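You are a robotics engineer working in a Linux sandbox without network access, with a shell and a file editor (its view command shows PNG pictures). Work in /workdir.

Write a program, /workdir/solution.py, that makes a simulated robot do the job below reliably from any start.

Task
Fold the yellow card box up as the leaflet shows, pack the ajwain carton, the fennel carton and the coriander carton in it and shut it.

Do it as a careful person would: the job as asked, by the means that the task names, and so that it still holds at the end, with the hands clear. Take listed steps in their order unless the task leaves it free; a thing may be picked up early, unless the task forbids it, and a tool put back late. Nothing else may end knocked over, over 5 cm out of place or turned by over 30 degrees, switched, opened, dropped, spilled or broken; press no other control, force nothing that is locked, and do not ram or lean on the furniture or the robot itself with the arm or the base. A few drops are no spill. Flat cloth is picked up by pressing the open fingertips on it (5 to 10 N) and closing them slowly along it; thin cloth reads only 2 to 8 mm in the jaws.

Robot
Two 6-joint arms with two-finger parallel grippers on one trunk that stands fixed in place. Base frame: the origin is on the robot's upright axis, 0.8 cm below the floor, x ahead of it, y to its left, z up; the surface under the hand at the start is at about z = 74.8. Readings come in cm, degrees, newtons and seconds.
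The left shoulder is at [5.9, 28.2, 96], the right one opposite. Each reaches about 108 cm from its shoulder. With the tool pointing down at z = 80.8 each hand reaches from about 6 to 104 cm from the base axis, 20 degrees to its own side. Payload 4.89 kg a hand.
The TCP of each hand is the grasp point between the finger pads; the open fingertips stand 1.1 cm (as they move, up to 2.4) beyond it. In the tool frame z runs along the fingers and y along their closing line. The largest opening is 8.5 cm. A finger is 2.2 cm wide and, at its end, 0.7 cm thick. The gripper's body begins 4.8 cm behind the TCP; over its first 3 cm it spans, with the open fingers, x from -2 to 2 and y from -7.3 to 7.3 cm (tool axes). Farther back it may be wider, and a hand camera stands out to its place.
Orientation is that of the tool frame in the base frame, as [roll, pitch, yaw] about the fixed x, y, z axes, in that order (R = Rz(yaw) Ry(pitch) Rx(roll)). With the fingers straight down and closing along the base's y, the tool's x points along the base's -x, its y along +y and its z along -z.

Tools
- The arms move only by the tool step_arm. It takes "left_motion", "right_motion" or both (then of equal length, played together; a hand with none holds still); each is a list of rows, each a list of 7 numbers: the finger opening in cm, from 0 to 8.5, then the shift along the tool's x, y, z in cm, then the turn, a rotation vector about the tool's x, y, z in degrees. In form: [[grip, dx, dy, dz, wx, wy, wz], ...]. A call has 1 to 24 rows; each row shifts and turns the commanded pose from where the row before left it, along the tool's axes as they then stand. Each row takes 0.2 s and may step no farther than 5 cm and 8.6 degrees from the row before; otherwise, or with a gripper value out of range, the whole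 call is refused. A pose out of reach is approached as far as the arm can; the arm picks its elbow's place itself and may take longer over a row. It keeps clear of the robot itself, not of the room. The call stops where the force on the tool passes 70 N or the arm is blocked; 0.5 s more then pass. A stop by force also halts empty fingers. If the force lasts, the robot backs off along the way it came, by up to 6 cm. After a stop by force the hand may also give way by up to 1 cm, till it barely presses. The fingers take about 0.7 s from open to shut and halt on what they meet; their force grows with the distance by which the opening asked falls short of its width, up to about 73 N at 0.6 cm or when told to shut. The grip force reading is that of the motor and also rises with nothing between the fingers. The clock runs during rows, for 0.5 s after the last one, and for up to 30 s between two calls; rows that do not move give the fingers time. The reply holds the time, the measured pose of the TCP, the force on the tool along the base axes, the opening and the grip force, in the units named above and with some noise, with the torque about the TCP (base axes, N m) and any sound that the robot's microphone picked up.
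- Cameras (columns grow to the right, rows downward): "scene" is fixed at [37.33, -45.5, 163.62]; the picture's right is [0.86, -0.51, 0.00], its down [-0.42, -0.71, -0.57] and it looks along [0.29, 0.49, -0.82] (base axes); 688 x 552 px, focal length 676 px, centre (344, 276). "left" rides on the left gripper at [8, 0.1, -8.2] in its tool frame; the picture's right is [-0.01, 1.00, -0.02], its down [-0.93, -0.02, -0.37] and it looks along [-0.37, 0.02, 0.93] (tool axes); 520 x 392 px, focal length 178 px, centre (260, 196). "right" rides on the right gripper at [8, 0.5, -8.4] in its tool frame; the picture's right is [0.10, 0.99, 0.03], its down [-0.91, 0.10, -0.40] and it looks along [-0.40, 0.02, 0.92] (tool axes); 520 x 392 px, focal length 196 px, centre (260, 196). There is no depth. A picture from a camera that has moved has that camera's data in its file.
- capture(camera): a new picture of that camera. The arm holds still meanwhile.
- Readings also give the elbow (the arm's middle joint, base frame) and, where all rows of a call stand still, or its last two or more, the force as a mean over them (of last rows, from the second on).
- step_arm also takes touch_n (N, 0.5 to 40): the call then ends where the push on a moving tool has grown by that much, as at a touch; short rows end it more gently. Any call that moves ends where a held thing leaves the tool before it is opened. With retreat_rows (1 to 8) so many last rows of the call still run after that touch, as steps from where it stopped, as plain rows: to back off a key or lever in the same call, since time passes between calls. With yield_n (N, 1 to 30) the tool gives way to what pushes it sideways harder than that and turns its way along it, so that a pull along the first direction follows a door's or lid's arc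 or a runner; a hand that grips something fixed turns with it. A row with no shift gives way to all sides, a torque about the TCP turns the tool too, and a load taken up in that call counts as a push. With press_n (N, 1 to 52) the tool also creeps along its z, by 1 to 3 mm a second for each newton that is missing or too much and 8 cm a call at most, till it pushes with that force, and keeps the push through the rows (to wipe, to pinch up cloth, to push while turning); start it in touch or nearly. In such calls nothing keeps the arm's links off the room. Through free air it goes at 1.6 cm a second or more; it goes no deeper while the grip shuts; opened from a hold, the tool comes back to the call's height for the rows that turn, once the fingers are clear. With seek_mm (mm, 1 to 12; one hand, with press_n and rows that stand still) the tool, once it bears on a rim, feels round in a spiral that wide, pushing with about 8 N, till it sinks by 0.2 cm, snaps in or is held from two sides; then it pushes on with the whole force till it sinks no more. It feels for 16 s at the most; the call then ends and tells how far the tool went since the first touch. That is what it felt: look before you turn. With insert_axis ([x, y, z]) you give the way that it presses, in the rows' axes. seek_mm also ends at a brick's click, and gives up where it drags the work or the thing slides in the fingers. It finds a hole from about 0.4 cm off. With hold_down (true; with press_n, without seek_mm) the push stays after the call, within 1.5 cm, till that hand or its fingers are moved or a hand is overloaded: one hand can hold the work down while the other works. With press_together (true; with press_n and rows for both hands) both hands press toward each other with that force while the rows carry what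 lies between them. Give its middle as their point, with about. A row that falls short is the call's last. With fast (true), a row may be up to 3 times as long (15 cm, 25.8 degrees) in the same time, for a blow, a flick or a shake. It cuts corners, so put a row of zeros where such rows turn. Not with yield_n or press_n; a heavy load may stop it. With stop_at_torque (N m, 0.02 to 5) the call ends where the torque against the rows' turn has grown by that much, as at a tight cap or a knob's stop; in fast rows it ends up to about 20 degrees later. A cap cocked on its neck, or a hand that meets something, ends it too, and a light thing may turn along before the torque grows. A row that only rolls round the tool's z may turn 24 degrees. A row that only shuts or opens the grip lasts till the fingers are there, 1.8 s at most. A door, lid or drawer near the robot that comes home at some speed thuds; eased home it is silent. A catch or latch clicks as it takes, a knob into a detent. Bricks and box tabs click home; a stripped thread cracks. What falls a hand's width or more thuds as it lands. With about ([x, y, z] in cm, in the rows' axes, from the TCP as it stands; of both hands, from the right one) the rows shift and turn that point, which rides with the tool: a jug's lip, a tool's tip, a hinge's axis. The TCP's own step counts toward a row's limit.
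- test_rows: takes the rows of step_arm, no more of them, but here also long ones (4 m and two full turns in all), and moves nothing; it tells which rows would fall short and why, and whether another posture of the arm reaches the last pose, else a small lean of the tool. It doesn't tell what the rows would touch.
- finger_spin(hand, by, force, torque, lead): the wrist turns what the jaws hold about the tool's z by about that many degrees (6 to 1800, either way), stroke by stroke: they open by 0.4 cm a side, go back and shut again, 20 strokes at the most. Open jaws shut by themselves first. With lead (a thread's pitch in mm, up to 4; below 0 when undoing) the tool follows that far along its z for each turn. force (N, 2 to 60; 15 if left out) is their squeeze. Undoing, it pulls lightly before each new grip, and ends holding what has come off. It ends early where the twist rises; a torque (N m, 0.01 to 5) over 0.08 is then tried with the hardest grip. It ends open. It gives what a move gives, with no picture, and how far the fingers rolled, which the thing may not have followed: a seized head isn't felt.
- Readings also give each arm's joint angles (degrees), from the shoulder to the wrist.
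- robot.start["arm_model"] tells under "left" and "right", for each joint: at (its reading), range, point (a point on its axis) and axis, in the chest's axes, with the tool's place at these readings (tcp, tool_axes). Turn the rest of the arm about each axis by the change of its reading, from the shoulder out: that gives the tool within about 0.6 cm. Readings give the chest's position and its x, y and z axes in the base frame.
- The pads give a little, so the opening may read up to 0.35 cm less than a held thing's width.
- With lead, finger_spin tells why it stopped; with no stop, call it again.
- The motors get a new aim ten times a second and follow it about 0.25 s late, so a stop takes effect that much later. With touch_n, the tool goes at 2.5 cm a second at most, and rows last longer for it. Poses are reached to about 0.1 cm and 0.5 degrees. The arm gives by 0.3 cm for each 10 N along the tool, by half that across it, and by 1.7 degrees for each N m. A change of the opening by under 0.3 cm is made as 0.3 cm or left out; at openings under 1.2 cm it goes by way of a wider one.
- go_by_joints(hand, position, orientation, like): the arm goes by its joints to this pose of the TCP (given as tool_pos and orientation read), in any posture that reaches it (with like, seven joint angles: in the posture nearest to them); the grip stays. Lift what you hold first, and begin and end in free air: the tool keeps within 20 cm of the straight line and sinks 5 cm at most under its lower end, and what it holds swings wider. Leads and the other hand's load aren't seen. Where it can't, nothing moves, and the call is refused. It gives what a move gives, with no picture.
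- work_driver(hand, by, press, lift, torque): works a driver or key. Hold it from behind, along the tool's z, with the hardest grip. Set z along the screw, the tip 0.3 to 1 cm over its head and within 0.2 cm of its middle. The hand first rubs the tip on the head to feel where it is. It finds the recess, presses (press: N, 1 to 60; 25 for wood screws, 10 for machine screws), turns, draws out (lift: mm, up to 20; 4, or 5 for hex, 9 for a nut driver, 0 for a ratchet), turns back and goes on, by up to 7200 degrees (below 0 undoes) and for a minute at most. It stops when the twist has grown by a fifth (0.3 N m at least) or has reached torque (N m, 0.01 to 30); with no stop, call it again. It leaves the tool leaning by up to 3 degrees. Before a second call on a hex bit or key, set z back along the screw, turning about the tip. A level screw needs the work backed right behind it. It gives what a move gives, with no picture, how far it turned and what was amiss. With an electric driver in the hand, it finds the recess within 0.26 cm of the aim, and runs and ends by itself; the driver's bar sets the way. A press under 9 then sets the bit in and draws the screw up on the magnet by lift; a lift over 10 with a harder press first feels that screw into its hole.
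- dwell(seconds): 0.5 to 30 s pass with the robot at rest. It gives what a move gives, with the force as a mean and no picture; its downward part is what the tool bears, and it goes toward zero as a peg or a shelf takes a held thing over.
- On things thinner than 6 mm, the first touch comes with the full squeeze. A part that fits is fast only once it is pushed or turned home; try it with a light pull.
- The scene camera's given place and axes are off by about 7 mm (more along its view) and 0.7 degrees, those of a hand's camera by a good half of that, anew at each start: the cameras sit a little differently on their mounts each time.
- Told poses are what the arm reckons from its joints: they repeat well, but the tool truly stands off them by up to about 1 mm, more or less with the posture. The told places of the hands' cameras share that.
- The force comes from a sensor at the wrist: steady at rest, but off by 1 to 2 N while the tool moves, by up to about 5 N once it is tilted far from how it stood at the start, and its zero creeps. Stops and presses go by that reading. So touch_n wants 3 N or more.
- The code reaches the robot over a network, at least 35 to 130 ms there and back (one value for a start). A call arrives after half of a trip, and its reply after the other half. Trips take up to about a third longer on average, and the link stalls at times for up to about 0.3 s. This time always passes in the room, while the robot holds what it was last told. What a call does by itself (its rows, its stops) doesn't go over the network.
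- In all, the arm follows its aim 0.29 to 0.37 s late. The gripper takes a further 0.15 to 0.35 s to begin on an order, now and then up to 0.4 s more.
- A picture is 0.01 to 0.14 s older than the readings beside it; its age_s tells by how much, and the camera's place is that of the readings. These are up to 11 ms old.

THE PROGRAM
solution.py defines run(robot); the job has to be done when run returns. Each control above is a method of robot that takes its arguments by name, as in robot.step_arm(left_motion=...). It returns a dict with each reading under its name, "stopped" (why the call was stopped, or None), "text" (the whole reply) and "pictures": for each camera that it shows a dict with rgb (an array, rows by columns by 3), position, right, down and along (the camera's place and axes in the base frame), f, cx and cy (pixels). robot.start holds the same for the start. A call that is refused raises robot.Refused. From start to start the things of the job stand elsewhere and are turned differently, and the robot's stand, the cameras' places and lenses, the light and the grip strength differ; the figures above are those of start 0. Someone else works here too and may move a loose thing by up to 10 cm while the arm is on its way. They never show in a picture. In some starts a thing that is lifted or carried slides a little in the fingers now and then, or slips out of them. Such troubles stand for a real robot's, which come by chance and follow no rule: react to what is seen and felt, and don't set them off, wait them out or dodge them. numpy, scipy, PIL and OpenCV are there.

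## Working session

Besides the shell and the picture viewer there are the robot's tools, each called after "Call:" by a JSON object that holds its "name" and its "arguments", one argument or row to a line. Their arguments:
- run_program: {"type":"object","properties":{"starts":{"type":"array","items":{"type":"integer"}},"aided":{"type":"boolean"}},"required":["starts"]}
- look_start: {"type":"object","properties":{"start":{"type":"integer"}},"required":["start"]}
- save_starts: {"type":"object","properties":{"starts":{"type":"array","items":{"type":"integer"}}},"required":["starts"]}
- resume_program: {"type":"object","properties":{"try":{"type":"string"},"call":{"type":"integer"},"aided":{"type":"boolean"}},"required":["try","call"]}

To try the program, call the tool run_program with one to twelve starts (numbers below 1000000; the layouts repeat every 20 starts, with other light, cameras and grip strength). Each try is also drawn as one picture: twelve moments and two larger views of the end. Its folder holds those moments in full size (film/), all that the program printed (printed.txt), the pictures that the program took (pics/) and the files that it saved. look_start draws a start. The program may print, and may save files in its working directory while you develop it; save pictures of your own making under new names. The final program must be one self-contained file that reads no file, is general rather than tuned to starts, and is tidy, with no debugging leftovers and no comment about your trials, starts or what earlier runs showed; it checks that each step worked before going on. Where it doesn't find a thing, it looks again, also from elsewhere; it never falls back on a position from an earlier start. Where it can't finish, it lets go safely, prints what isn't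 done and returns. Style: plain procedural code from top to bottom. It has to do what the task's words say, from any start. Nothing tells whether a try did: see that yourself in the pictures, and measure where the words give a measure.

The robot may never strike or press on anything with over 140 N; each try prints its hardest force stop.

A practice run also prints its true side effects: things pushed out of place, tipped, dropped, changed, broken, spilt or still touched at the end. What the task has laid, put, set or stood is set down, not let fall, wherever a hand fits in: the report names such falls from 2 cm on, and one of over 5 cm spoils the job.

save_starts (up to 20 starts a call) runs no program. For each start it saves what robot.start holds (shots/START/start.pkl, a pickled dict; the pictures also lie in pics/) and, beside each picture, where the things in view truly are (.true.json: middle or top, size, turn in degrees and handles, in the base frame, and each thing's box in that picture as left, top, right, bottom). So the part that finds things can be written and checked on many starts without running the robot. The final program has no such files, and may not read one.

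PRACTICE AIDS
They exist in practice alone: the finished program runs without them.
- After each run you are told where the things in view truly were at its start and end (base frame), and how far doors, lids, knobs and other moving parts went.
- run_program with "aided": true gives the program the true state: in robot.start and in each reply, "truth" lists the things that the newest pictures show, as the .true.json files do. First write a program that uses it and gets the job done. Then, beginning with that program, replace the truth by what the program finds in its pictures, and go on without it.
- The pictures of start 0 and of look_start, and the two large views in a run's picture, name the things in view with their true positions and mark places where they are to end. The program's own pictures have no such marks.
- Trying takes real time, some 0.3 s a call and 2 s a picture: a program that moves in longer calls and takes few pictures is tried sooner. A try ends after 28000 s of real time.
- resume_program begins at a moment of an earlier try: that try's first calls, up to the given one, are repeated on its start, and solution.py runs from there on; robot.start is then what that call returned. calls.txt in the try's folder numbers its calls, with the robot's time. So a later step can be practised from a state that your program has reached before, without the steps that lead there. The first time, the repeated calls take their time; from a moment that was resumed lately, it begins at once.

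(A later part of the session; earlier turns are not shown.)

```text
truly, at the end (base frame, cm): yellow card box back wall middle [59.0, 30.8, 76.1], turned to 87.3 degrees (shut 90.0, open 0.0); yellow card box lid middle [60.0, 22.8, 78.6], turned to 92.3 degrees (shut 90.0, open 0.0); yellow card box left lid wing middle [51.4, 21.3, 76.7], turned to 89.2 degrees (shut 90.0, open 0.0); yellow card box left side middle [51.0, 20.9, 76.1], turned to 89.5 degrees (shut 90.0, open 0.0); yellow card box right side middle [69.2, 23.3, 76.1], turned to 90.4 degrees (shut 90.0, open 0.0); yellow card box wall top middle [61.2, 13.8, 78.5], turned to 88.7 degrees (shut 90.0, open 0.0); yellow card box lid flap middle [61.1, 14.6, 76.7], turned to 87.2 degrees (shut 90.0, open 0.0); yellow card box inner wall middle [61.2, 14.2, 76.2], turned to 90.4 degrees (shut 90.0, open 0.0); yellow card box front wall middle [61.3, 13.5, 76.1], turned to 89.4 degrees (shut 90.0, open 0.0); leaflet middle [93.5, 34.9, 86.8], turned -89.0 degrees
truly, parts that move: yellow card box right side turns from 90 (shut) to 0 (open) degrees: 0 at the start, 0 to 135.6 on the way, 90.4 at the end; yellow card box right front ear turns from 90 (shut) to 0 (open) degrees: -0 at the start, -2.4 to 137 on the way, 89.6 at the end; yellow card box front wall turns from 90 (shut) to 0 (open) degrees: -0 at the start, -0 to 96 on the way, 89.4 at the end; yellow card box right back ear turns from 90 (shut) to 0 (open) degrees: 0 at the start, -2.4 to 137.2 on the way, 89.4 at the end; yellow card box wall top turns from 90 (shut) to 0 (open) degrees: -0 at the start, -0 to 98.6 on the way, 88.7 at the end; yellow card box inner wall turns from 90 (shut) to 0 (open) degrees: -0 at the start, -0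 to 107.1 on the way, 90.4 at the end; yellow card box back wall turns from 90 (shut) to 0 (open) degrees: -0 at the start, -0.2 to 90.5 on the way, 87.3 at the end; yellow card box left side turns from 90 (shut) to 0 (open) degrees: 0 at the start, 0 to 136.5 on the way, 89.5 at the end
The box is folded, packed and shut.

start 169: the program ran to its end; ended at 725 s after 386 calls; force stops 0; side effects: none; picture: runs/078_start169/film.png
truly, at the start (base frame, cm): yellow card box middle [74.2, 10.8, 73.7], turned -10.0 degrees; ajwain carton middle [58.4, -15.4, 74.6], turned -170.0 degrees; yellow card box inside top [74.2, 11.0, 73.9], turned -10.0 degrees; fennel carton middle [83.8, -26.9, 74.6], turned -15.0 degrees; coriander carton middle [66.8, -30.4, 74.6], turned 61.0 degrees; yellow card box left back ear middle [64.8, 23.7, 73.7], turned to 0.0 degrees (shut 90.0, open 0.0); yellow card box left side middle [62.8, 12.8, 73.7], turned to 0.0 degrees (shut 90.0, open 0.0); yellow card box back wall middle [76.1, 21.7, 73.7], turned to -0.0 degrees (shut 90.0, open 0.0); yellow card box left lid wing middle [67.6, 34.3, 73.7], turned to 0.0 degrees (shut 90.0, open 0.0); yellow card box lid middle [78.0, 32.1, 73.7], turned to 0.0 degrees (shut 90.0, open 0.0); yellow card box left front ear middle [60.9, 1.8, 73.7], turned to -0.0 degrees (shut 90.0, open 0.0); yellow card box right back ear middle [87.5, 19.6, 73.7], turned to 0.0 degrees (shut 90.0, open 0.0); yellow card box front wall middle [72.3, -0.1, 73.7], turned to -0.0 degrees (shut 90.0, open 0.0); yellow card box right side middle [85.6, 8.8, 73.7], turned to 0.0 degrees (shut 90.0, open 0.0); yellow card box right lid wing middle [88.4, 30.6, 73.7], turned to 0.0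 degrees (shut 90.0, open 0.0); yellow card box lid flap middle [79.8, 42.0, 73.7], turned to 0.0 degrees (shut 90.0, open 0.0)
truly, at the end (base frame, cm): yellow card box back wall middle [69.8, 11.2, 76.1], turned to 87.4 degrees (shut 90.0, open 0.0); yellow card box wall top middle [72.0, -5.8, 78.5], turned to 89.8 degrees (shut 90.0, open 0.0)
truly, parts that move: yellow card box left back ear turns from 90 (shut) to 0 (open) degrees: 0 at the start, -2.7 to 137.8 on the way, 89.4 at the end; yellow card box left side turns from 90 (shut) to 0 (open) degrees: 0 at the start, 0 to 135.8 on the way, 89.8 at the end; yellow card box back wall turns from 90 (shut) to 0 (open) degrees: -0 at the start, -0.2 to 90.5 on the way, 87.4 at the end; yellow card box left lid wing turns from 90 (shut) to 0 (open) degrees: 0 at the start, -0.4 to 150.8 on the way, 88.7 at the end; yellow card box lid turns from 90 (shut) to 0 (open) degrees: 0 at the start, -1.8 to 93.2 on the way, 93.2 at the end; yellow card box left front ear turns from 90 (shut) to 0 (open) degrees: -0 at the start, -2.7 to 136.4 on the way, 89.6 at the end; yellow card box right back ear turns from 90 (shut) to 0 (open) degrees: 0 at the start, -1.9 to 136 on the way, 89.4 at the end; yellow card box front wall turns from 90 (shut) to 0 (open) degrees: -0 at the start, -0 to 96.6 on the way, 89.4 at the end
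The box is folded, packed and shut.

start 170: the program ran to its end; ended at 759 s after 411 calls; force stops 0; side effects: none; picture: runs/078_start170/film.png
truly, at the start (base frame, cm): yellow card box middle [77.3, 27.3, 74.4], turned 5.0 degrees; ajwain carton middle [86.0, -2.8, 75.4], turned -112.0 degrees; yellow card box inside top [77.3, 27.5, 74.6], turned 5.0 degrees; fennel carton middle [72.5, -0.8, 75.4], turned -70.0 degrees; coriander carton middle [61.7, -5.0, 75.4], turned -107.0 degrees; yellow card box left lid wing middle [64.9, 48.3, 74.4], turned to 0.0 degrees (shut 90.0, open 0.0); yellow card box left back ear middle [64.8, 37.3, 74.4], turned to 0.0 degrees (shut 90.0, open 0.0); yellow card box lid middle [75.4, 48.9, 74.4], turned to 0.0 degrees (shut 90.0, open 0.0); yellow card box back wall middle [76.3, 38.4, 74.4], turned to -0.0 degrees (shut 90.0, open 0.0); yellow card box lid flap middle [74.6, 58.9, 74.4], turned to 0.0 degrees (shut 90.0, open 0.0); yellow card box left side middle [65.7, 26.3, 74.4], turned to 0.0 degrees (shut 90.0, open 0.0); yellow card box right lid wing middle [85.9, 50.1, 74.4], turned to 0.0 degrees (shut 90.0, open 0.0); yellow card box right back ear middle [87.8, 39.3, 74.4], turned to 0.0 degrees (shut 90.0, open 0.0); yellow card box right side middle [88.8, 28.3, 74.4], turned to 0.0 degrees (shut 90.0, open 0.0); yellow card box left front ear middle [66.7, 15.1, 74.4], turned to -0.0 degrees (shut 90.0, open 0.0); yellow card box front wall middle [78.2, 16.3, 74.4], turned to -0.0 degrees (shut 90.0, open 0.0)
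truly, at the end (base frame, cm): yellow card box middle [67.1, 12.1, 74.4], turned 6.0 degrees; yellow card box inside top [67.1, 12.3, 74.6], turned 6.0 degrees; yellow card box back wall middle [66.2, 20.8, 76.9], turned to 87.3 degrees (shut 90.0, open 0.0); yellow card box lid middle [67.0, 12.8, 79.3], turned to 92.2 degrees (shut 90.0, open 0.0); yellow card box left lid wing middle [58.3, 11.6, 77.5], turned to 88.4 degrees (shut 90.0, open 0.0); yellow card box left side middle [58.0, 11.1, 76.9], turned to 90.0 degrees (shut 90.0, open 0.0); yellow card box right side middle [76.1, 13.1, 76.9], turned to 91.2 degrees (shut 90.0, open 0.0); yellow card box wall top middle [68.0, 3.8, 79.3], turned to 85.8 degrees (shut 90.0, open 0.0)
truly, parts that move: yellow card box left lid wing turns from 90 (shut) to 0 (open) degrees: 0 at the start, 0 to 151.9 on the way, 88.4 at the end; yellow card box left back ear turns from 90 (shut) to 0 (open) degrees: 0 at the start, -2.2 to 137.1 on the way, 89.4 at the end; yellow card box lid turns from 90 (shut) to 0 (open) degrees: 0 at the start, -2.5 to 92.2 on the way, 92.2 at the end; yellow card box back wall turns from 90 (shut) to 0 (open) degrees: -0 at the start, -0.3 to 90.5 on the way, 87.3 at the end; yellow card box lid flap turns from 90 (shut) to 0 (open) degrees: 0 at the start, -33.9 to 107.2 on the way, 87.3 at the end; yellow card box left side turns from 90 (shut) to 0 (open) degrees: 0 at the start, 0 to 135.5 on the way, 90 at the end; yellow card box right lid wing turns from 90 (shut) to 0 (open) degrees: 0 at the start, 0 to 152.1 on the way, 88.6 at the end; yellow card box right back ear turns from 90 (shut) to 0 (open) degrees: 0 at the start, -1.3 to 137.5 on the way, 89.5 at the end
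The box is folded, packed and shut.

start 171: the program ran to its end; ended at 747 s after 411 calls; force stops 0; side effects: none; picture: runs/078_start171/film.png
truly, at the start (base frame, cm): yellow card box middle [60.5, 13.1, 74.9], turned -177.0 degrees; ajwain carton middle [77.3, -26.3, 76.0], turned 26.0 degrees; yellow card box inside top [60.5, 12.9, 75.1], turned -177.0 degrees; fennel carton middle [56.8, -31.1, 76.0], turned -112.0 degrees; coriander carton middle [41.3, -34.1, 76.0], turned -66.0 degrees; yellow card box lid flap middle [62.4, -18.6, 74.9], turned to 0.0 degrees (shut 90.0, open 0.0); yellow card box right side middle [48.9, 12.4, 74.9], turned to 0.0 degrees (shut 90.0, open 0.0); yellow card box back wall middle [61.2, 2.0, 74.9], turned to -0.0 degrees (shut 90.0, open 0.0); yellow card box right back ear middle [49.6, 1.4, 74.9], turned to 0.0 degrees (shut 90.0, open 0.0); yellow card box front wall middle [59.8, 24.1, 74.9], turned to -0.0 degrees (shut 90.0, open 0.0); yellow card box right front ear middle [48.3, 23.6, 74.9], turned to -0.0 degrees (shut 90.0, open 0.0); yellow card box left side middle [72.0, 13.8, 74.9], turned to 0.0 degrees (shut 90.0, open 0.0); yellow card box wall top middle [59.6, 26.9, 74.9], turned to -0.0 degrees (shut 90.0, open 0.0); yellow card box left back ear middle [72.7, 2.8, 74.9], turned to 0.0 degrees (shut 90.0, open 0.0); yellow card box lid middle [61.8, -8.5, 74.9], turned to 0.0 degrees (shut 90.0, open 0.0); yellow card box right lid wing middle [51.3, -9.5, 74.9], turned to 0.0 degrees (shut 90.0, open 0.0)
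truly, at the end (base frame, cm): yellow card box back wall middle [59.0, 30.1, 77.3], turned to 87.3 degrees (shut 90.0, open 0.0); yellow card box lid middle [59.7, 22.0, 79.8], turned to 92.3 degrees (shut 90.0, open 0.0); yellow card box left lid wing middle [51.0, 21.0, 77.9], turned to 89.4 degrees (shut 90.0, open 0.0); yellow card box left side middle [50.6, 20.6, 77.3], turned to 90.0 degrees (shut 90.0, open 0.0); yellow card box right side middle [68.8, 22.1, 77.3], turned to 90.1 degrees (shut 90.0, open 0.0); yellow card box wall top middle [60.4, 13.0, 79.7], turned to 88.2 degrees (shut 90.0, open 0.0); yellow card box lid flap middle [60.3, 13.8, 77.9], turned to 87.3 degrees (shut 90.0, open 0.0); yellow card box front wall middle [60.4, 12.7, 77.3], turned to 89.4 degrees (shut 90.0, open 0.0)
truly, parts that move: yellow card box lid flap turns from 90 (shut) to 0 (open) degrees: 0 at the start, -36 to 109 on the way, 87.3 at the end; yellow card box right side turns from 90 (shut) to 0 (open) degrees: 0 at the start, -0.1 to 135.4 on the way, 90.1 at the end; yellow card box back wall turns from 90 (shut) to 0 (open) degrees: -0 at the start, -0.1 to 90.5 on the way, 87.3 at the end; yellow card box right back ear turns from 90 (shut) to 0 (open) degrees: 0 at the start, -2.1 to 136.4 on the way, 89.4 at the end; yellow card box front wall turns from 90 (shut) to 0 (open) degrees: -0 at the start, -0 to 97.3 on the way, 89.4 at the end; yellow card box right front ear turns from 90 (shut) to 0 (open) degrees: -0 at the start, -2.2 to 136.4 on the way, 89.6 at the end; yellow card box left side turns from 90 (shut) to 0 (open) degrees: 0 at the start, 0 to 135.7 on the way, 90 at the end; yellow card box wall top turns from 90 (shut) to 0 (open) degrees: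 -0 at the start, -0 to 98.5 on the way, 88.2 at the end
The box is folded, packed and shut.

start 172: the program ran to its end; ended at 628 s after 313 calls; force stops 0; side effects: none; picture: runs/078_start172/film.png
truly, at the start (base frame, cm): yellow card box middle [68.6, 8.8, 74.0], turned -5.0 degrees; ajwain carton middle [50.8, -30.3, 74.9], turned -144.0 degrees; yellow card box inside top [68.6, 8.9, 74.2], turned -5.0 degrees; fennel carton middle [51.0, -12.5, 74.9], turned -44.0 degrees; coriander carton middle [61.8, -19.7, 74.9], turned -142.0 degrees; yellow card box left side middle [57.1, 9.8, 74.0], turned to 0.0 degrees (shut 90.0, open 0.0); yellow card box back wall middle [69.6, 19.8, 74.0], turned to -0.0 degrees (shut 90.0, open 0.0); yellow card box left back ear middle [58.1, 20.8, 74.0], turned to 0.0 degrees (shut 90.0, open 0.0); yellow card box front wall middle [67.6, -2.3, 74.0], turned to -0.0 degrees (shut 90.0, open 0.0); yellow card box left front ear middle [56.0, -1.4, 74.0], turned to -0.0 degrees (shut 90.0, open 0.0); yellow card box right side middle [80.1, 7.7, 74.0], turned to 0.0 degrees (shut 90.0, open 0.0); yellow card box wall top middle [67.3, -5.0, 74.0], turned to -0.0 degrees (shut 90.0, open 0.0); yellow card box inner wall middle [67.0, -7.7, 74.0], turned to 0.0 degrees (shut 90.0, open 0.0); yellow card box right back ear middle [81.1, 18.6, 74.0], turned to 0.0 degrees (shut 90.0, open 0.0); yellow card box right front ear middle [79.0, -3.5, 74.0], turned to -0.0 degrees (shut 90.0, open 0.0); yellow card box lid middle [70.6, 30.3, 74.0], turned to 0.0 degrees (shut 90.0, open 0.0)
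truly, at the end (base frame, cm): yellow card box back wall middle [66.2, 18.7, 76.5], turned to 87.2 degrees (shut 90.0, open 0.0); yellow card box lid middle [66.7, 10.7, 79.1], turned to 90.7 degrees (shut 90.0, open 0.0); yellow card box left lid wing middle [58.0, 9.8, 77.3], turned to 88.1 degrees (shut 90.0, open 0.0); yellow card box left side middle [57.6, 9.4, 76.5], turned to 89.7 degrees (shut 90.0, open 0.0); yellow card box right side middle [75.9, 10.5, 76.5], turned to 89.0 degrees (shut 90.0, open 0.0)
truly, parts that move: yellow card box left side turns from 90 (shut) to 0 (open) degrees: 0 at the start, 0 to 136.3 on the way, 89.7 at the end; yellow card box back wall turns from 90 (shut) to 0 (open) degrees: -0 at the start, -0.1 to 90.5 on the way, 87.2 at the end; yellow card box left back ear turns from 90 (shut) to 0 (open) degrees: 0 at the start, -3.8 to 137.6 on the way, 89.4 at the end; yellow card box front wall turns from 90 (shut) to 0 (open) degrees: -0 at the start, -0 to 97.4 on the way, 89.4 at the end; yellow card box left front ear turns from 90 (shut) to 0 (open) degrees: -0 at the start, -3.8 to 137.1 on the way, 89.6 at the end; yellow card box right side turns from 90 (shut) to 0 (open) degrees: 0 at the start, 0 to 134.7 on the way, 89 at the end; yellow card box wall top turns from 90 (shut) to 0 (open) degrees: -0 at the start, -0 to 98.6 on the way, 87.4 at the end; yellow card box inner wall turns from 90 (shut) to 0 (open) degrees: 0 at the start, 0 to 109.1 on the way, 91.8 at the end
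The box is folded, packed and shut.

start 174: the program ran to its end; ended at 687 s after 343 calls; force stops 0; side effects: none; picture: runs/078_start174/film.png
truly, at the start (base frame, cm): yellow card box middle [64.7, 20.2, 74.1], turned -127.0 degrees; ajwain carton middle [79.7, -25.7, 75.1], turned -37.0 degrees; yellow card box inside top [64.9, 20.1, 74.3], turned -127.0 degrees; fennel carton middle [74.8, -17.5, 75.1], turned -168.0 degrees; coriander carton middle [92.5, -23.7, 75.1], turned 90.0 degrees; yellow card box front wall middle [55.8, 26.8, 74.1], turned to -0.0 degrees (shut 90.0, open 0.0); yellow card box wall top middle [53.7, 28.5, 74.1], turned to -0.0 degrees (shut 90.0, open 0.0); yellow card box inner wall middle [51.5, 30.1, 74.1], turned to 0.0 degrees (shut 90.0, open 0.0); yellow card box right front ear middle [48.8, 17.7, 74.1], turned to -0.0 degrees (shut 90.0, open 0.0); yellow card box left front ear middle [62.6, 36.2, 74.1], turned to -0.0 degrees (shut 90.0, open 0.0); yellow card box right side middle [57.9, 10.9, 74.1], turned to 0.0 degrees (shut 90.0, open 0.0); yellow card box left side middle [71.6, 29.5, 74.1], turned to 0.0 degrees (shut 90.0, open 0.0); yellow card box back wall middle [73.6, 13.6, 74.1], turned to -0.0 degrees (shut 90.0, open 0.0); yellow card box right back ear middle [66.7, 4.4, 74.1], turned to 0.0 degrees (shut 90.0, open 0.0); yellow card box left back ear middle [80.5, 22.9, 74.1], turned to 0.0 degrees (shut 90.0, open 0.0); yellow card box lid middle [82.1, 7.4, 74.1], turned to 0.0 degrees (shut 90.0, open 0.0)
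truly, at the end (base frame, cm): yellow card box back wall middle [64.6, 25.9, 76.6], turned to 87.3 degrees (shut 90.0, open 0.0); yellow card box lid middle [65.3, 17.8, 78.9], turned to 92.7 degrees (shut 90.0, open 0.0); yellow card box left side middle [56.2, 16.3, 76.6], turned to 90.0 degrees (shut 90.0, open 0.0); yellow card box right side middle [74.4, 17.9, 76.6], turned to 90.8 degrees (shut 90.0, open 0.0); yellow card box wall top middle [66.1, 8.8, 79.0], turned to 85.9 degrees (shut 90.0, open 0.0); yellow card box lid flap middle [66.0, 9.6, 77.0], turned to 86.9 degrees (shut 90.0, open 0.0); yellow card box inner wall middle [66.0, 9.2, 76.6], turned to 93.3 degrees (shut 90.0, open 0.0); yellow card box front wall middle [66.1, 8.5, 76.6], turned to 89.4 degrees (shut 90.0, open 0.0)
truly, parts that move: yellow card box front wall turns from 90 (shut) to 0 (open) degrees: -0 at the start, -0 to 96.6 on the way, 89.4 at the end; yellow card box wall top turns from 90 (shut) to 0 (open) degrees: -0 at the start, -0 to 97.8 on the way, 85.9 at the end; yellow card box inner wall turns from 90 (shut) to 0 (open) degrees: 0 at the start, 0 to 108.9 on the way, 93.3 at the end; yellow card box right front ear turns from 90 (shut) to 0 (open) degrees: -0 at the start, -2.5 to 135.9 on the way, 89.6 at the end; yellow card box left front ear turns from 90 (shut) to 0 (open) degrees: -0 at the start, -2.7 to 136.6 on the way, 89.6 at the end; yellow card box right side turns from 90 (shut) to 0 (open) degrees: 0 at the start, 0 to 135.7 on the way, 90.8 at the end; yellow card box left side turns from 90 (shut) to 0 (open) degrees: 0 at the start, 0 to 135.7 on the way, 90 at the end; yellow card box back wall turns from 90 (shut) to 0 (open) degrees: -0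 at the start, -0.1 to 90.5 on the way, 87.3 at the end
The box is folded, packed and shut.

start 175: the program ran to its end; ended at 623 s after 327 calls; force stops 0; side effects: none; picture: runs/078_start175/film.png
truly, at the start (base frame, cm): yellow card box middle [68.0, 23.0, 74.9], turned 36.0 degrees; ajwain carton middle [88.5, -13.2, 75.8], turned -62.0 degrees; yellow card box inside top [67.9, 23.2, 75.0], turned 36.0 degrees; fennel carton middle [73.6, -10.9, 75.8], turned -6.0 degrees; coriander carton middle [75.3, -29.3, 75.8], turned 58.0 degrees; yellow card box back wall middle [61.5, 32.0, 74.9], turned to -0.0 degrees (shut 90.0, open 0.0); yellow card box left side middle [58.7, 16.2, 74.9], turned to 0.0 degrees (shut 90.0, open 0.0); yellow card box right side middle [77.4, 29.8, 74.9], turned to 0.0 degrees (shut 90.0, open 0.0); yellow card box front wall middle [74.5, 14.1, 74.9], turned to -0.0 degrees (shut 90.0, open 0.0); yellow card box left back ear middle [52.2, 25.2, 74.9], turned to 0.0 degrees (shut 90.0, open 0.0); yellow card box right back ear middle [70.9, 38.7, 74.9], turned to 0.0 degrees (shut 90.0, open 0.0); yellow card box wall top middle [76.1, 11.8, 74.9], turned to -0.0 degrees (shut 90.0, open 0.0); yellow card box left front ear middle [65.3, 7.1, 74.9], turned to -0.0 degrees (shut 90.0, open 0.0); yellow card box right front ear middle [84.0, 20.7, 74.9], turned to -0.0 degrees (shut 90.0, open 0.0); yellow card box inner wall middle [77.7, 9.7, 74.9], turned to 0.0 degrees (shut 90.0, open 0.0); yellow card box lid middle [55.3, 40.5, 74.9], turned to 0.0 degrees (shut 90.0, open 0.0)
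truly, at the end (base frame, cm): yellow card box back wall middle [63.5, 28.2, 77.3], turned to 87.4 degrees (shut 90.0, open 0.0); yellow card box lid middle [63.8, 20.1, 79.6], turned to 92.9 degrees (shut 90.0, open 0.0); yellow card box left lid wing middle [55.1, 19.5, 77.8], turned to 89.1 degrees (shut 90.0, open 0.0); yellow card box left side middle [54.7, 19.1, 77.3], turned to 90.0 degrees (shut 90.0, open 0.0); yellow card box right side middle [72.9, 19.8, 77.3], turned to 89.9 degrees (shut 90.0, open 0.0); yellow card box wall top middle [64.1, 11.1, 79.7], turned to 88.9 degrees (shut 90.0, open 0.0); yellow card box lid flap middle [64.1, 11.9, 77.6], turned to 86.7 degrees (shut 90.0, open 0.0); yellow card box inner wall middle [64.1, 11.5, 77.3], turned to 90.3 degrees (shut 90.0, open 0.0); yellow card box front wall middle [64.1, 10.7, 77.3], turned to 89.4 degrees (shut 90.0, open 0.0)
truly, parts that move: yellow card box back wall turns from 90 (shut) to 0 (open) degrees: -0 at the start, -0.3 to 90.5 on the way, 87.4 at the end; yellow card box left side turns from 90 (shut) to 0 (open) degrees: 0 at the start, 0 to 136.2 on the way, 90 at the end; yellow card box right side turns from 90 (shut) to 0 (open) degrees: 0 at the start, 0 to 135.9 on the way, 89.9 at the end; yellow card box front wall turns from 90 (shut) to 0 (open) degrees: -0 at the start, -0 to 96.4 on the way, 89.4 at the end; yellow card box left back ear turns from 90 (shut) to 0 (open) degrees: 0 at the start, -3.6 to 137.3 on the way, 89.4 at the end; yellow card box right back ear turns from 90 (shut) to 0 (open) degrees: 0 at the start, -2.9 to 136.7 on the way, 89.4 at the end; yellow card box wall top turns from 90 (shut) to 0 (open) degrees: -0 at the start, -0 to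 98.6 on the way, 88.9 at the end; yellow card box left front ear turns from 90 (shut) to 0 (open) degrees: -0 at the start, -3.6 to 136.4 on the way, 89.6 at the end
The box is folded, packed and shut.

start 177: the program ran to its end; ended at 643 s after 335 calls; force stops 0; side effects: none; picture: runs/078_start177/film.png
truly, at the start (base frame, cm): yellow card box middle [72.4, -8.7, 73.7], turned -8.0 degrees; ajwain carton middle [61.3, -45.5, 74.6], turned 78.0 degrees; yellow card box inside top [72.4, -8.5, 73.8], turned -8.0 degrees; fennel carton middle [51.1, -30.0, 74.6], turned 80.0 degrees; coriander carton middle [50.8, -45.6, 74.6], turned 51.0 degrees; yellow card box left back ear middle [62.6, 3.9, 73.7], turned to 0.0 degrees (shut 90.0, open 0.0); yellow card box left side middle [61.0, -7.0, 73.7], turned to 0.0 degrees (shut 90.0, open 0.0); yellow card box left lid wing middle [65.1, 14.6, 73.7], turned to 0.0 degrees (shut 90.0, open 0.0); yellow card box back wall middle [74.0, 2.3, 73.7], turned to -0.0 degrees (shut 90.0, open 0.0); yellow card box left front ear middle [59.3, -18.1, 73.7], turned to -0.0 degrees (shut 90.0, open 0.0); yellow card box lid middle [75.5, 12.7, 73.7], turned to 0.0 degrees (shut 90.0, open 0.0); yellow card box front wall middle [70.8, -19.6, 73.7], turned to -0.0 degrees (shut 90.0, open 0.0); yellow card box wall top middle [70.4, -22.4, 73.7], turned to -0.0 degrees (shut 90.0, open 0.0); yellow card box lid flap middle [77.0, 22.7, 73.7], turned to 0.0 degrees (shut 90.0, open 0.0); yellow card box right back ear middle [85.4, 0.6, 73.7], turned to 0.0 degrees (shut 90.0, open 0.0); yellow card box inner wall middle [70.0, -25.0, 73.7], turned to 0.0 degrees (shut 90.0, open 0.0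)
truly, at the end (base frame, cm): yellow card box back wall middle [68.8, 10.8, 76.1], turned to 87.4 degrees (shut 90.0, open 0.0); yellow card box wall top middle [70.5, -6.3, 78.5], turned to 91.0 degrees (shut 90.0, open 0.0); yellow card box front wall middle [70.5, -6.6, 76.1], turned to 89.4 degrees (shut 90.0, open 0.0)
truly, parts that move: yellow card box left back ear turns from 90 (shut) to 0 (open) degrees: 0 at the start, -4.2 to 137.9 on the way, 89.4 at the end; yellow card box left side turns from 90 (shut) to 0 (open) degrees: 0 at the start, 0 to 136.6 on the way, 89.9 at the end; yellow card box left lid wing turns from 90 (shut) to 0 (open) degrees: 0 at the start, -0.2 to 151.6 on the way, 89.4 at the end; yellow card box back wall turns from 90 (shut) to 0 (open) degrees: -0 at the start, -0.8 to 90.5 on the way, 87.4 at the end; yellow card box left front ear turns from 90 (shut) to 0 (open) degrees: -0 at the start, -4.3 to 137.4 on the way, 89.6 at the end; yellow card box lid turns from 90 (shut) to 0 (open) degrees: 0 at the start, -1.5 to 93.2 on the way, 93.2 at the end; yellow card box front wall turns from 90 (shut) to 0 (open) degrees: -0 at the start, -0 to 95.4 on the way, 89.4 at the end; yellow card box wall top turns from 90 (shut) to 0 (open) degrees: -0 at the start, -0 to 98.5 on the way, 91 at the end
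The box is folded, packed and shut.

start 179: the program ran to its end; ended at 734 s after 409 calls; force stops 0; side effects: none; picture: runs/078_start179/film.png
truly, at the start (base frame, cm): yellow card box middle [75.6, 23.0, 74.8], turned -5.0 degrees; ajwain carton middle [82.3, -3.8, 75.8], turned 104.0 degrees; yellow card box inside top [75.6, 23.2, 75.0], turned -5.0 degrees; fennel carton middle [59.7, -16.2, 75.8], turned 53.0 degrees; coriander carton middle [75.8, -16.4, 75.8], turned 99.0 degrees; yellow card box left side middle [64.1, 24.0, 74.8], turned to 0.0 degrees (shut 90.0, open 0.0); yellow card box left back ear middle [65.1, 35.0, 74.8], turned to 0.0 degrees (shut 90.0, open 0.0); yellow card box left front ear middle [63.1, 12.8, 74.8], turned to -0.0 degrees (shut 90.0, open 0.0); yellow card box back wall middle [76.6, 34.1, 74.8], turned to -0.0 degrees (shut 90.0, open 0.0); yellow card box front wall middle [74.7, 12.0, 74.8], turned to -0.0 degrees (shut 90.0, open 0.0); yellow card box left lid wing middle [67.0, 45.8, 74.8], turned to 0.0 degrees (shut 90.0, open 0.0); yellow card box wall top middle [74.4, 9.3, 74.8], turned to -0.0 degrees (shut 90.0, open 0.0); yellow card box inner wall middle [74.2, 6.6, 74.8], turned to 0.0 degrees (shut 90.0, open 0.0); yellow card box lid middle [77.5, 44.6, 74.8], turned to 0.0 degrees (shut 90.0, open 0.0); yellow card box right side middle [87.1, 22.0, 74.8], turned to 0.0 degrees (shut 90.0, open 0.0); yellow card box right back ear middle [88.1, 33.0, 74.8], turned to 0.0 degrees (shut 90.0, open 0.0)
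truly, at the end (base frame, cm): yellow card box back wall middle [70.4, 13.7, 77.2], turned to 87.2 degrees (shut 90.0, open 0.0); yellow card box lid middle [71.7, 5.8, 79.9], turned to 90.8 degrees (shut 90.0, open 0.0); yellow card box left lid wing middle [63.2, 4.0, 78.1], turned to 88.9 degrees (shut 90.0, open 0.0)
truly, parts that move: yellow card box left side turns from 90 (shut) to 0 (open) degrees: 0 at the start, 0 to 135.5 on the way, 90.1 at the end; yellow card box left back ear turns from 90 (shut) to 0 (open) degrees: 0 at the start, -2.3 to 138 on the way, 89.4 at the end; yellow card box left front ear turns from 90 (shut) to 0 (open) degrees: -0 at the start, -2.3 to 136.7 on the way, 89.6 at the end; yellow card box back wall turns from 90 (shut) to 0 (open) degrees: -0 at the start, -0.3 to 90.5 on the way, 87.2 at the end; yellow card box front wall turns from 90 (shut) to 0 (open) degrees: -0 at the start, -0 to 96.4 on the way, 89.4 at the end; yellow card box left lid wing turns from 90 (shut) to 0 (open) degrees: 0 at the start, -0.1 to 151.6 on the way, 88.9 at the end; yellow card box wall top turns from 90 (shut) to 0 (open) degrees: -0 at the start, -0 to 98.4 on the way, 88.7 at the end; yellow card box inner wall turns from 90 (shut) to 0 (open) degrees: 0 at the start, 0 to 109.3 on the way, 90.5 at the end
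The box is folded, packed and shut.
```

```bash
cd /workdir && python - <<'EOF'
import cv2,glob,numpy as np
T=[]
for d in sorted(glob.glob('runs/078_*')):
    f=sorted(glob.glob(d+'/pics/*_right.png'),key=lambda s:int(s.split('/')[-1].split('_')[0]))
    for g in (f[-3],f[-1]):
        im=cv2.resize(cv2.imread(g),(260,196),interpolation=cv2.INTER_AREA); cv2.putText(im,d[-3:],(4,16),0,.55,(255,255,255),2); T.append(im)
cv2.imwrite('v/check078.png',np.vstack([np.hstack(T[i:i+6]) for i in range(0,24,6)]))
EOF
cmp solution.py sol_c.py && grep -n "#" solution.py
```

```text
11:# What is known so far: the newest readings, the commanded poses, the box, the cartons and the table.
204:# The blank, lying flat in its own frame: x across, y from the front wall to the lid.
205:# Each panel has its parent and its outline; the first two corners are the ends of its crease.
225:# Each thing stands out from the table by one colour channel against another.
```

View /workdir/v/check078.png

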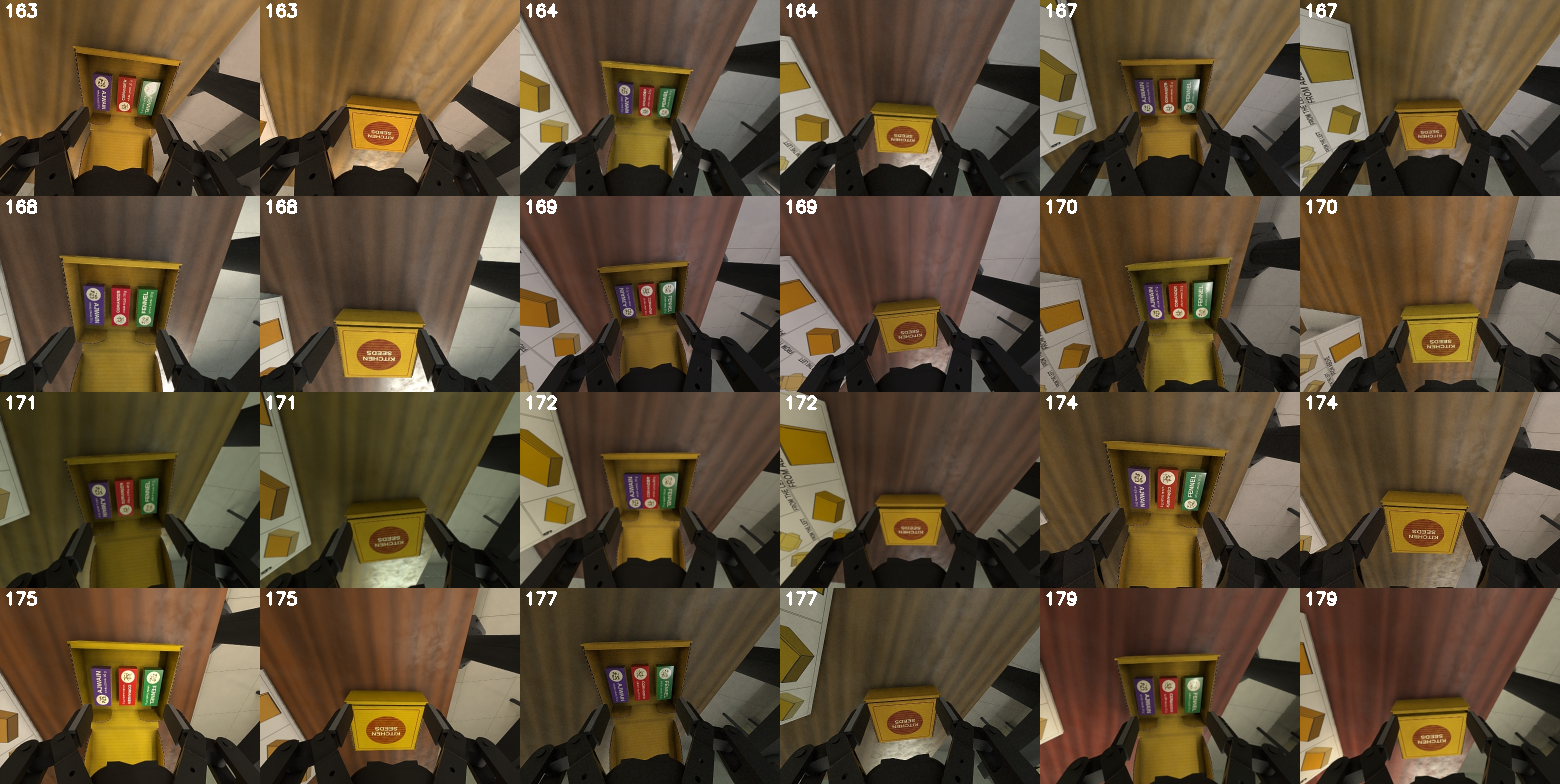

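```bash
cd /workdir && cmp solution.py sol_c.py && echo same && wc -l solution.py && grep -n -i -E "DEV|truth|open\(|imwrite|pickle|\.save\(|debug" solution.py | head -20; python3 -m py_compile solution.py && echo compiled; ls; cat sm; cat pl
```

```text
same
1532 solution.py
compiled
__pycache__
crop.py
dev
ed.py
fin
lg
lk
mk
old
pics
pl
probe.py
rect.py
runs
sh.py
shots
sm
sol_a.py
sol_b.py
sol_c.py
solution.py
start0
t.py
top.py
v
x1.py
x2.py
#!/bin/bash
# sm RUN : one-line summary per start
for d in $(ls -d /workdir/runs/$(printf %03d $1)_* | sort -V); do echo "${d##*_}: $(grep -E 'FAIL|CHEAT|SHORT|AGAIN|== done|STOP' $d/log.txt | grep -v 'held thing left' | grep -v ^SHORT | sed 's/approached as far as the arm can//' | cut -c1-260 | tr '\n' ';')"; done
#!/usr/bin/env python3
# pl RUN: one line per push
import sys,glob,re
for f in sorted(glob.glob(f'/workdir/runs/{int(sys.argv[1]):03d}_*/log.txt')):
    L=[l.strip() for l in open(f) if not l.startswith('TEXT')]; print(f.split('/')[3])
    for i,l in enumerate(L):
        if l.startswith('planned'):
            d,p=L[i-3].split(),L[i-2].split()
            print('  ',d[3:7],p[5:8:2],L[i-1][7:60],l[8:],'->',*L[i+1].split()[5:6])
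        elif re.match('AGAIN|LAG|SHORT|STOP|cells',l): print('  ',l[:150])
```

Call:
{"name": "run_program", "arguments": {
  "starts": [180,181,182,185,186,193,196,198,184,188,189,191],
  "aided": false
}}

```text
start 180: the program ran to its end; ended at 649 s after 328 calls; force stops 0; side effects: none; picture: runs/079_start180/film.png
truly, at the start (base frame, cm): yellow card box middle [68.0, 10.9, 74.9], turned -12.0 degrees; ajwain carton middle [63.7, -15.2, 75.9], turned 126.0 degrees; yellow card box inside top [68.0, 11.0, 75.1], turned -12.0 degrees; fennel carton middle [72.9, -29.4, 75.9], turned 29.0 degrees; coriander carton middle [61.9, -26.1, 75.9], turned -106.0 degrees; yellow card box left back ear middle [59.0, 24.1, 74.9], turned to 0.0 degrees (shut 90.0, open 0.0); yellow card box left lid wing middle [62.2, 34.5, 74.9], turned to 0.0 degrees (shut 90.0, open 0.0); yellow card box back wall middle [70.3, 21.7, 74.9], turned to -0.0 degrees (shut 90.0, open 0.0); yellow card box lid middle [72.5, 32.0, 74.9], turned to 0.0 degrees (shut 90.0, open 0.0); yellow card box left side middle [56.7, 13.3, 74.9], turned to 0.0 degrees (shut 90.0, open 0.0); yellow card box lid flap middle [74.6, 41.9, 74.9], turned to 0.0 degrees (shut 90.0, open 0.0); yellow card box right back ear middle [81.6, 19.3, 74.9], turned to 0.0 degrees (shut 90.0, open 0.0); yellow card box right lid wing middle [82.9, 30.1, 74.9], turned to 0.0 degrees (shut 90.0, open 0.0); yellow card box right side middle [79.3, 8.5, 74.9], turned to 0.0 degrees (shut 90.0, open 0.0); yellow card box left front ear middle [54.3, 2.3, 74.9], turned to -0.0 degrees (shut 90.0, open 0.0); yellow card box inner wall middle [64.5, -5.3, 74.9], turned to 0.0 degrees (shut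 90.0, open 0.0)
truly, at the end (base frame, cm): yellow card box back wall middle [66.0, 22.8, 77.3], turned to 87.3 degrees (shut 90.0, open 0.0); yellow card box lid middle [66.5, 14.8, 79.8], turned to 92.4 degrees (shut 90.0, open 0.0); yellow card box left lid wing middle [57.8, 13.8, 77.9], turned to 88.5 degrees (shut 90.0, open 0.0); yellow card box left side middle [57.5, 13.4, 77.3], turned to 90.2 degrees (shut 90.0, open 0.0); yellow card box right side middle [75.7, 14.7, 77.3], turned to 89.7 degrees (shut 90.0, open 0.0); yellow card box wall top middle [67.2, 5.7, 79.8], turned to 86.7 degrees (shut 90.0, open 0.0); yellow card box lid flap middle [67.1, 6.6, 77.9], turned to 87.2 degrees (shut 90.0, open 0.0); yellow card box inner wall middle [67.2, 6.1, 77.4], turned to 92.4 degrees (shut 90.0, open 0.0); yellow card box front wall middle [67.2, 5.4, 77.3], turned to 89.4 degrees (shut 90.0, open 0.0)
truly, parts that move: yellow card box left back ear turns from 90 (shut) to 0 (open) degrees: 0 at the start, -4.2 to 135.9 on the way, 89.4 at the end; yellow card box left lid wing turns from 90 (shut) to 0 (open) degrees: 0 at the start, -0.1 to 151.6 on the way, 88.5 at the end; yellow card box back wall turns from 90 (shut) to 0 (open) degrees: -0 at the start, -0.4 to 90.5 on the way, 87.3 at the end; yellow card box lid turns from 90 (shut) to 0 (open) degrees: 0 at the start, -1.3 to 92.4 on the way, 92.4 at the end; yellow card box left side turns from 90 (shut) to 0 (open) degrees: 0 at the start, 0 to 136.5 on the way, 90.2 at the end; yellow card box lid flap turns from 90 (shut) to 0 (open) degrees: 0 at the start, -32.8 to 107.6 on the way, 87.2 at the end; yellow card box right back ear turns from 90 (shut) to 0 (open) degrees: 0 at the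 start, -1.9 to 137.8 on the way, 89.4 at the end; yellow card box right lid wing turns from 90 (shut) to 0 (open) degrees: 0 at the start, 0 to 152.3 on the way, 88.7 at the end
The box is folded, packed and shut.

start 181: the program ran to its end; ended at 572 s after 297 calls; force stops 0; side effects: none; picture: runs/079_start181/film.png
truly, at the start (base frame, cm): yellow card box middle [62.5, 1.1, 73.2], turned -3.0 degrees; ajwain carton middle [60.8, -36.1, 74.1], turned -145.0 degrees; yellow card box inside top [62.5, 1.3, 73.4], turned -3.0 degrees; fennel carton middle [51.7, -32.6, 74.1], turned 45.0 degrees; coriander carton middle [75.1, -25.5, 74.1], turned 135.0 degrees; yellow card box back wall middle [63.2, 12.1, 73.2], turned to -0.0 degrees (shut 90.0, open 0.0); yellow card box right back ear middle [74.7, 11.4, 73.2], turned to 0.0 degrees (shut 90.0, open 0.0); yellow card box right side middle [74.0, 0.4, 73.2], turned to 0.0 degrees (shut 90.0, open 0.0); yellow card box left back ear middle [51.6, 12.8, 73.2], turned to 0.0 degrees (shut 90.0, open 0.0); yellow card box lid middle [63.8, 22.7, 73.2], turned to 0.0 degrees (shut 90.0, open 0.0); yellow card box left side middle [51.0, 1.8, 73.2], turned to 0.0 degrees (shut 90.0, open 0.0); yellow card box right lid wing middle [74.3, 22.4, 73.2], turned to 0.0 degrees (shut 90.0, open 0.0); yellow card box front wall middle [61.9, -10.0, 73.2], turned to -0.0 degrees (shut 90.0, open 0.0); yellow card box left lid wing middle [53.2, 23.6, 73.2], turned to 0.0 degrees (shut 90.0, open 0.0); yellow card box wall top middle [61.7, -12.7, 73.2], turned to -0.0 degrees (shut 90.0, open 0.0); yellow card box right front ear middle [73.4, -10.8, 73.2], turned to -0.0 degrees (shut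 90.0, open 0.0)
truly, at the end (base frame, cm): yellow card box inside top [62.6, 4.8, 73.4], turned -3.0 degrees; yellow card box back wall middle [63.1, 13.4, 75.6], turned to 87.3 degrees (shut 90.0, open 0.0); yellow card box lid middle [62.6, 5.4, 78.0], turned to 92.6 degrees (shut 90.0, open 0.0); yellow card box left lid wing middle [53.9, 5.6, 76.2], turned to 88.3 degrees (shut 90.0, open 0.0); yellow card box wall top middle [62.1, -3.7, 78.0], turned to 88.9 degrees (shut 90.0, open 0.0); yellow card box left side middle [53.5, 5.2, 75.6], turned to 90.2 degrees (shut 90.0, open 0.0)
truly, parts that move: yellow card box back wall turns from 90 (shut) to 0 (open) degrees: -0 at the start, -0.3 to 90.5 on the way, 87.3 at the end; yellow card box right back ear turns from 90 (shut) to 0 (open) degrees: 0 at the start, -3.3 to 135.4 on the way, 89.5 at the end; yellow card box right side turns from 90 (shut) to 0 (open) degrees: 0 at the start, 0 to 136.1 on the way, 91.5 at the end; yellow card box left back ear turns from 90 (shut) to 0 (open) degrees: 0 at the start, -3.3 to 137.3 on the way, 89.4 at the end; yellow card box lid turns from 90 (shut) to 0 (open) degrees: 0 at the start, -1.6 to 92.6 on the way, 92.6 at the end; yellow card box left side turns from 90 (shut) to 0 (open) degrees: 0 at the start, 0 to 136.1 on the way, 90.2 at the end; yellow card box right lid wing turns from 90 (shut) to 0 (open) degrees: 0 at the start, -0.1 to 151.9 on the way, 88.6 at the end; yellow card box front wall turns from 90 (shut) to 0 (open) degrees: -0 at the start, -0 to 97.2 on the way, 89.4 at the end
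The box is folded, packed and shut.

start 182: the program ran to its end; ended at 662 s after 351 calls; force stops 0; side effects: none; picture: runs/079_start182/film.png
truly, at the start (base frame, cm): yellow card box middle [67.1, 8.4, 74.1], turned 5.0 degrees; ajwain carton middle [85.9, -13.4, 75.1], turned -97.0 degrees; yellow card box inside top [67.0, 8.5, 74.3], turned 5.0 degrees; fennel carton middle [56.3, -16.0, 75.1], turned -95.0 degrees; coriander carton middle [71.3, -16.1, 75.1], turned -121.0 degrees; yellow card box left back ear middle [54.7, 18.5, 74.1], turned to 0.0 degrees (shut 90.0, open 0.0); yellow card box left side middle [55.5, 7.5, 74.1], turned to 0.0 degrees (shut 90.0, open 0.0); yellow card box back wall middle [66.2, 19.4, 74.1], turned to -0.0 degrees (shut 90.0, open 0.0); yellow card box left lid wing middle [54.8, 29.4, 74.1], turned to 0.0 degrees (shut 90.0, open 0.0); yellow card box left front ear middle [56.4, -3.7, 74.1], turned to -0.0 degrees (shut 90.0, open 0.0); yellow card box lid middle [65.4, 29.9, 74.1], turned to 0.0 degrees (shut 90.0, open 0.0); yellow card box inner wall middle [68.4, -8.1, 74.1], turned to 0.0 degrees (shut 90.0, open 0.0); yellow card box wall top middle [68.1, -5.4, 74.1], turned to -0.0 degrees (shut 90.0, open 0.0); yellow card box front wall middle [67.9, -2.7, 74.1], turned to -0.0 degrees (shut 90.0, open 0.0); yellow card box right back ear middle [77.7, 20.3, 74.1], turned to 0.0 degrees (shut 90.0, open 0.0); yellow card box right side middle [78.6, 9.3, 74.1], turned to 0.0 degrees (shut 90.0, open 0.0)
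truly, at the end (base frame, cm): yellow card box back wall middle [65.7, 19.2, 76.5], turned to 87.1 degrees (shut 90.0, open 0.0); yellow card box lid middle [66.0, 11.2, 79.3], turned to 90.4 degrees (shut 90.0, open 0.0); yellow card box left lid wing middle [57.3, 10.4, 77.4], turned to 88.5 degrees (shut 90.0, open 0.0); yellow card box left side middle [56.9, 10.1, 76.5], turned to 90.0 degrees (shut 90.0, open 0.0); yellow card box right side middle [75.1, 10.8, 76.5], turned to 91.5 degrees (shut 90.0, open 0.0)
truly, parts that move: yellow card box left back ear turns from 90 (shut) to 0 (open) degrees: 0 at the start, -3.9 to 137.5 on the way, 89.4 at the end; yellow card box left side turns from 90 (shut) to 0 (open) degrees: 0 at the start, 0 to 136.4 on the way, 90 at the end; yellow card box back wall turns from 90 (shut) to 0 (open) degrees: -0 at the start, -0.1 to 90.5 on the way, 87.1 at the end; yellow card box left lid wing turns from 90 (shut) to 0 (open) degrees: 0 at the start, -0.7 to 151.6 on the way, 88.5 at the end; yellow card box left front ear turns from 90 (shut) to 0 (open) degrees: -0 at the start, -3.9 to 137.9 on the way, 89.6 at the end; yellow card box lid turns from 90 (shut) to 0 (open) degrees: 0 at the start, -1.8 to 90.4 on the way, 90.4 at the end; yellow card box inner wall turns from 90 (shut) to 0 (open) degrees: 0 at the start, 0 to 115.9 on the way, 91.7 at the end; yellow card box wall top turns from 90 (shut) to 0 (open) degrees: -0 at the start, -0 to 98.7 on the way, 87.4 at the end
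The box is folded, packed and shut.

start 185: the program ran to its end; ended at 725 s after 381 calls; force stops 0; side effects: none; picture: runs/079_start185/film.png
truly, at the start (base frame, cm): yellow card box middle [65.2, 32.6, 73.3], turned -7.0 degrees; ajwain carton middle [54.1, 7.3, 74.2], turned -105.0 degrees; yellow card box inside top [65.2, 32.7, 73.4], turned -7.0 degrees; fennel carton middle [59.1, -6.4, 74.2], turned 87.0 degrees; coriander carton middle [87.5, -0.8, 74.2], turned -56.0 degrees; yellow card box left side middle [53.7, 34.0, 73.3], turned to 0.0 degrees (shut 90.0, open 0.0); yellow card box left back ear middle [55.1, 45.0, 73.3], turned to 0.0 degrees (shut 90.0, open 0.0); yellow card box left front ear middle [52.3, 22.9, 73.3], turned to -0.0 degrees (shut 90.0, open 0.0); yellow card box back wall middle [66.6, 43.5, 73.3], turned to -0.0 degrees (shut 90.0, open 0.0); yellow card box front wall middle [63.7, 21.6, 73.3], turned to -0.0 degrees (shut 90.0, open 0.0); yellow card box wall top middle [63.4, 18.9, 73.3], turned to -0.0 degrees (shut 90.0, open 0.0); yellow card box inner wall middle [63.1, 16.2, 73.3], turned to 0.0 degrees (shut 90.0, open 0.0); yellow card box left lid wing middle [57.5, 55.7, 73.3], turned to 0.0 degrees (shut 90.0, open 0.0); yellow card box right side middle [76.6, 31.1, 73.3], turned to 0.0 degrees (shut 90.0, open 0.0); yellow card box lid middle [67.9, 54.0, 73.3], turned to 0.0 degrees (shut 90.0, open 0.0); yellow card box right back ear middle [78.0, 42.0, 73.3], turned to 0.0 degrees (shut 90.0, open 0.0)
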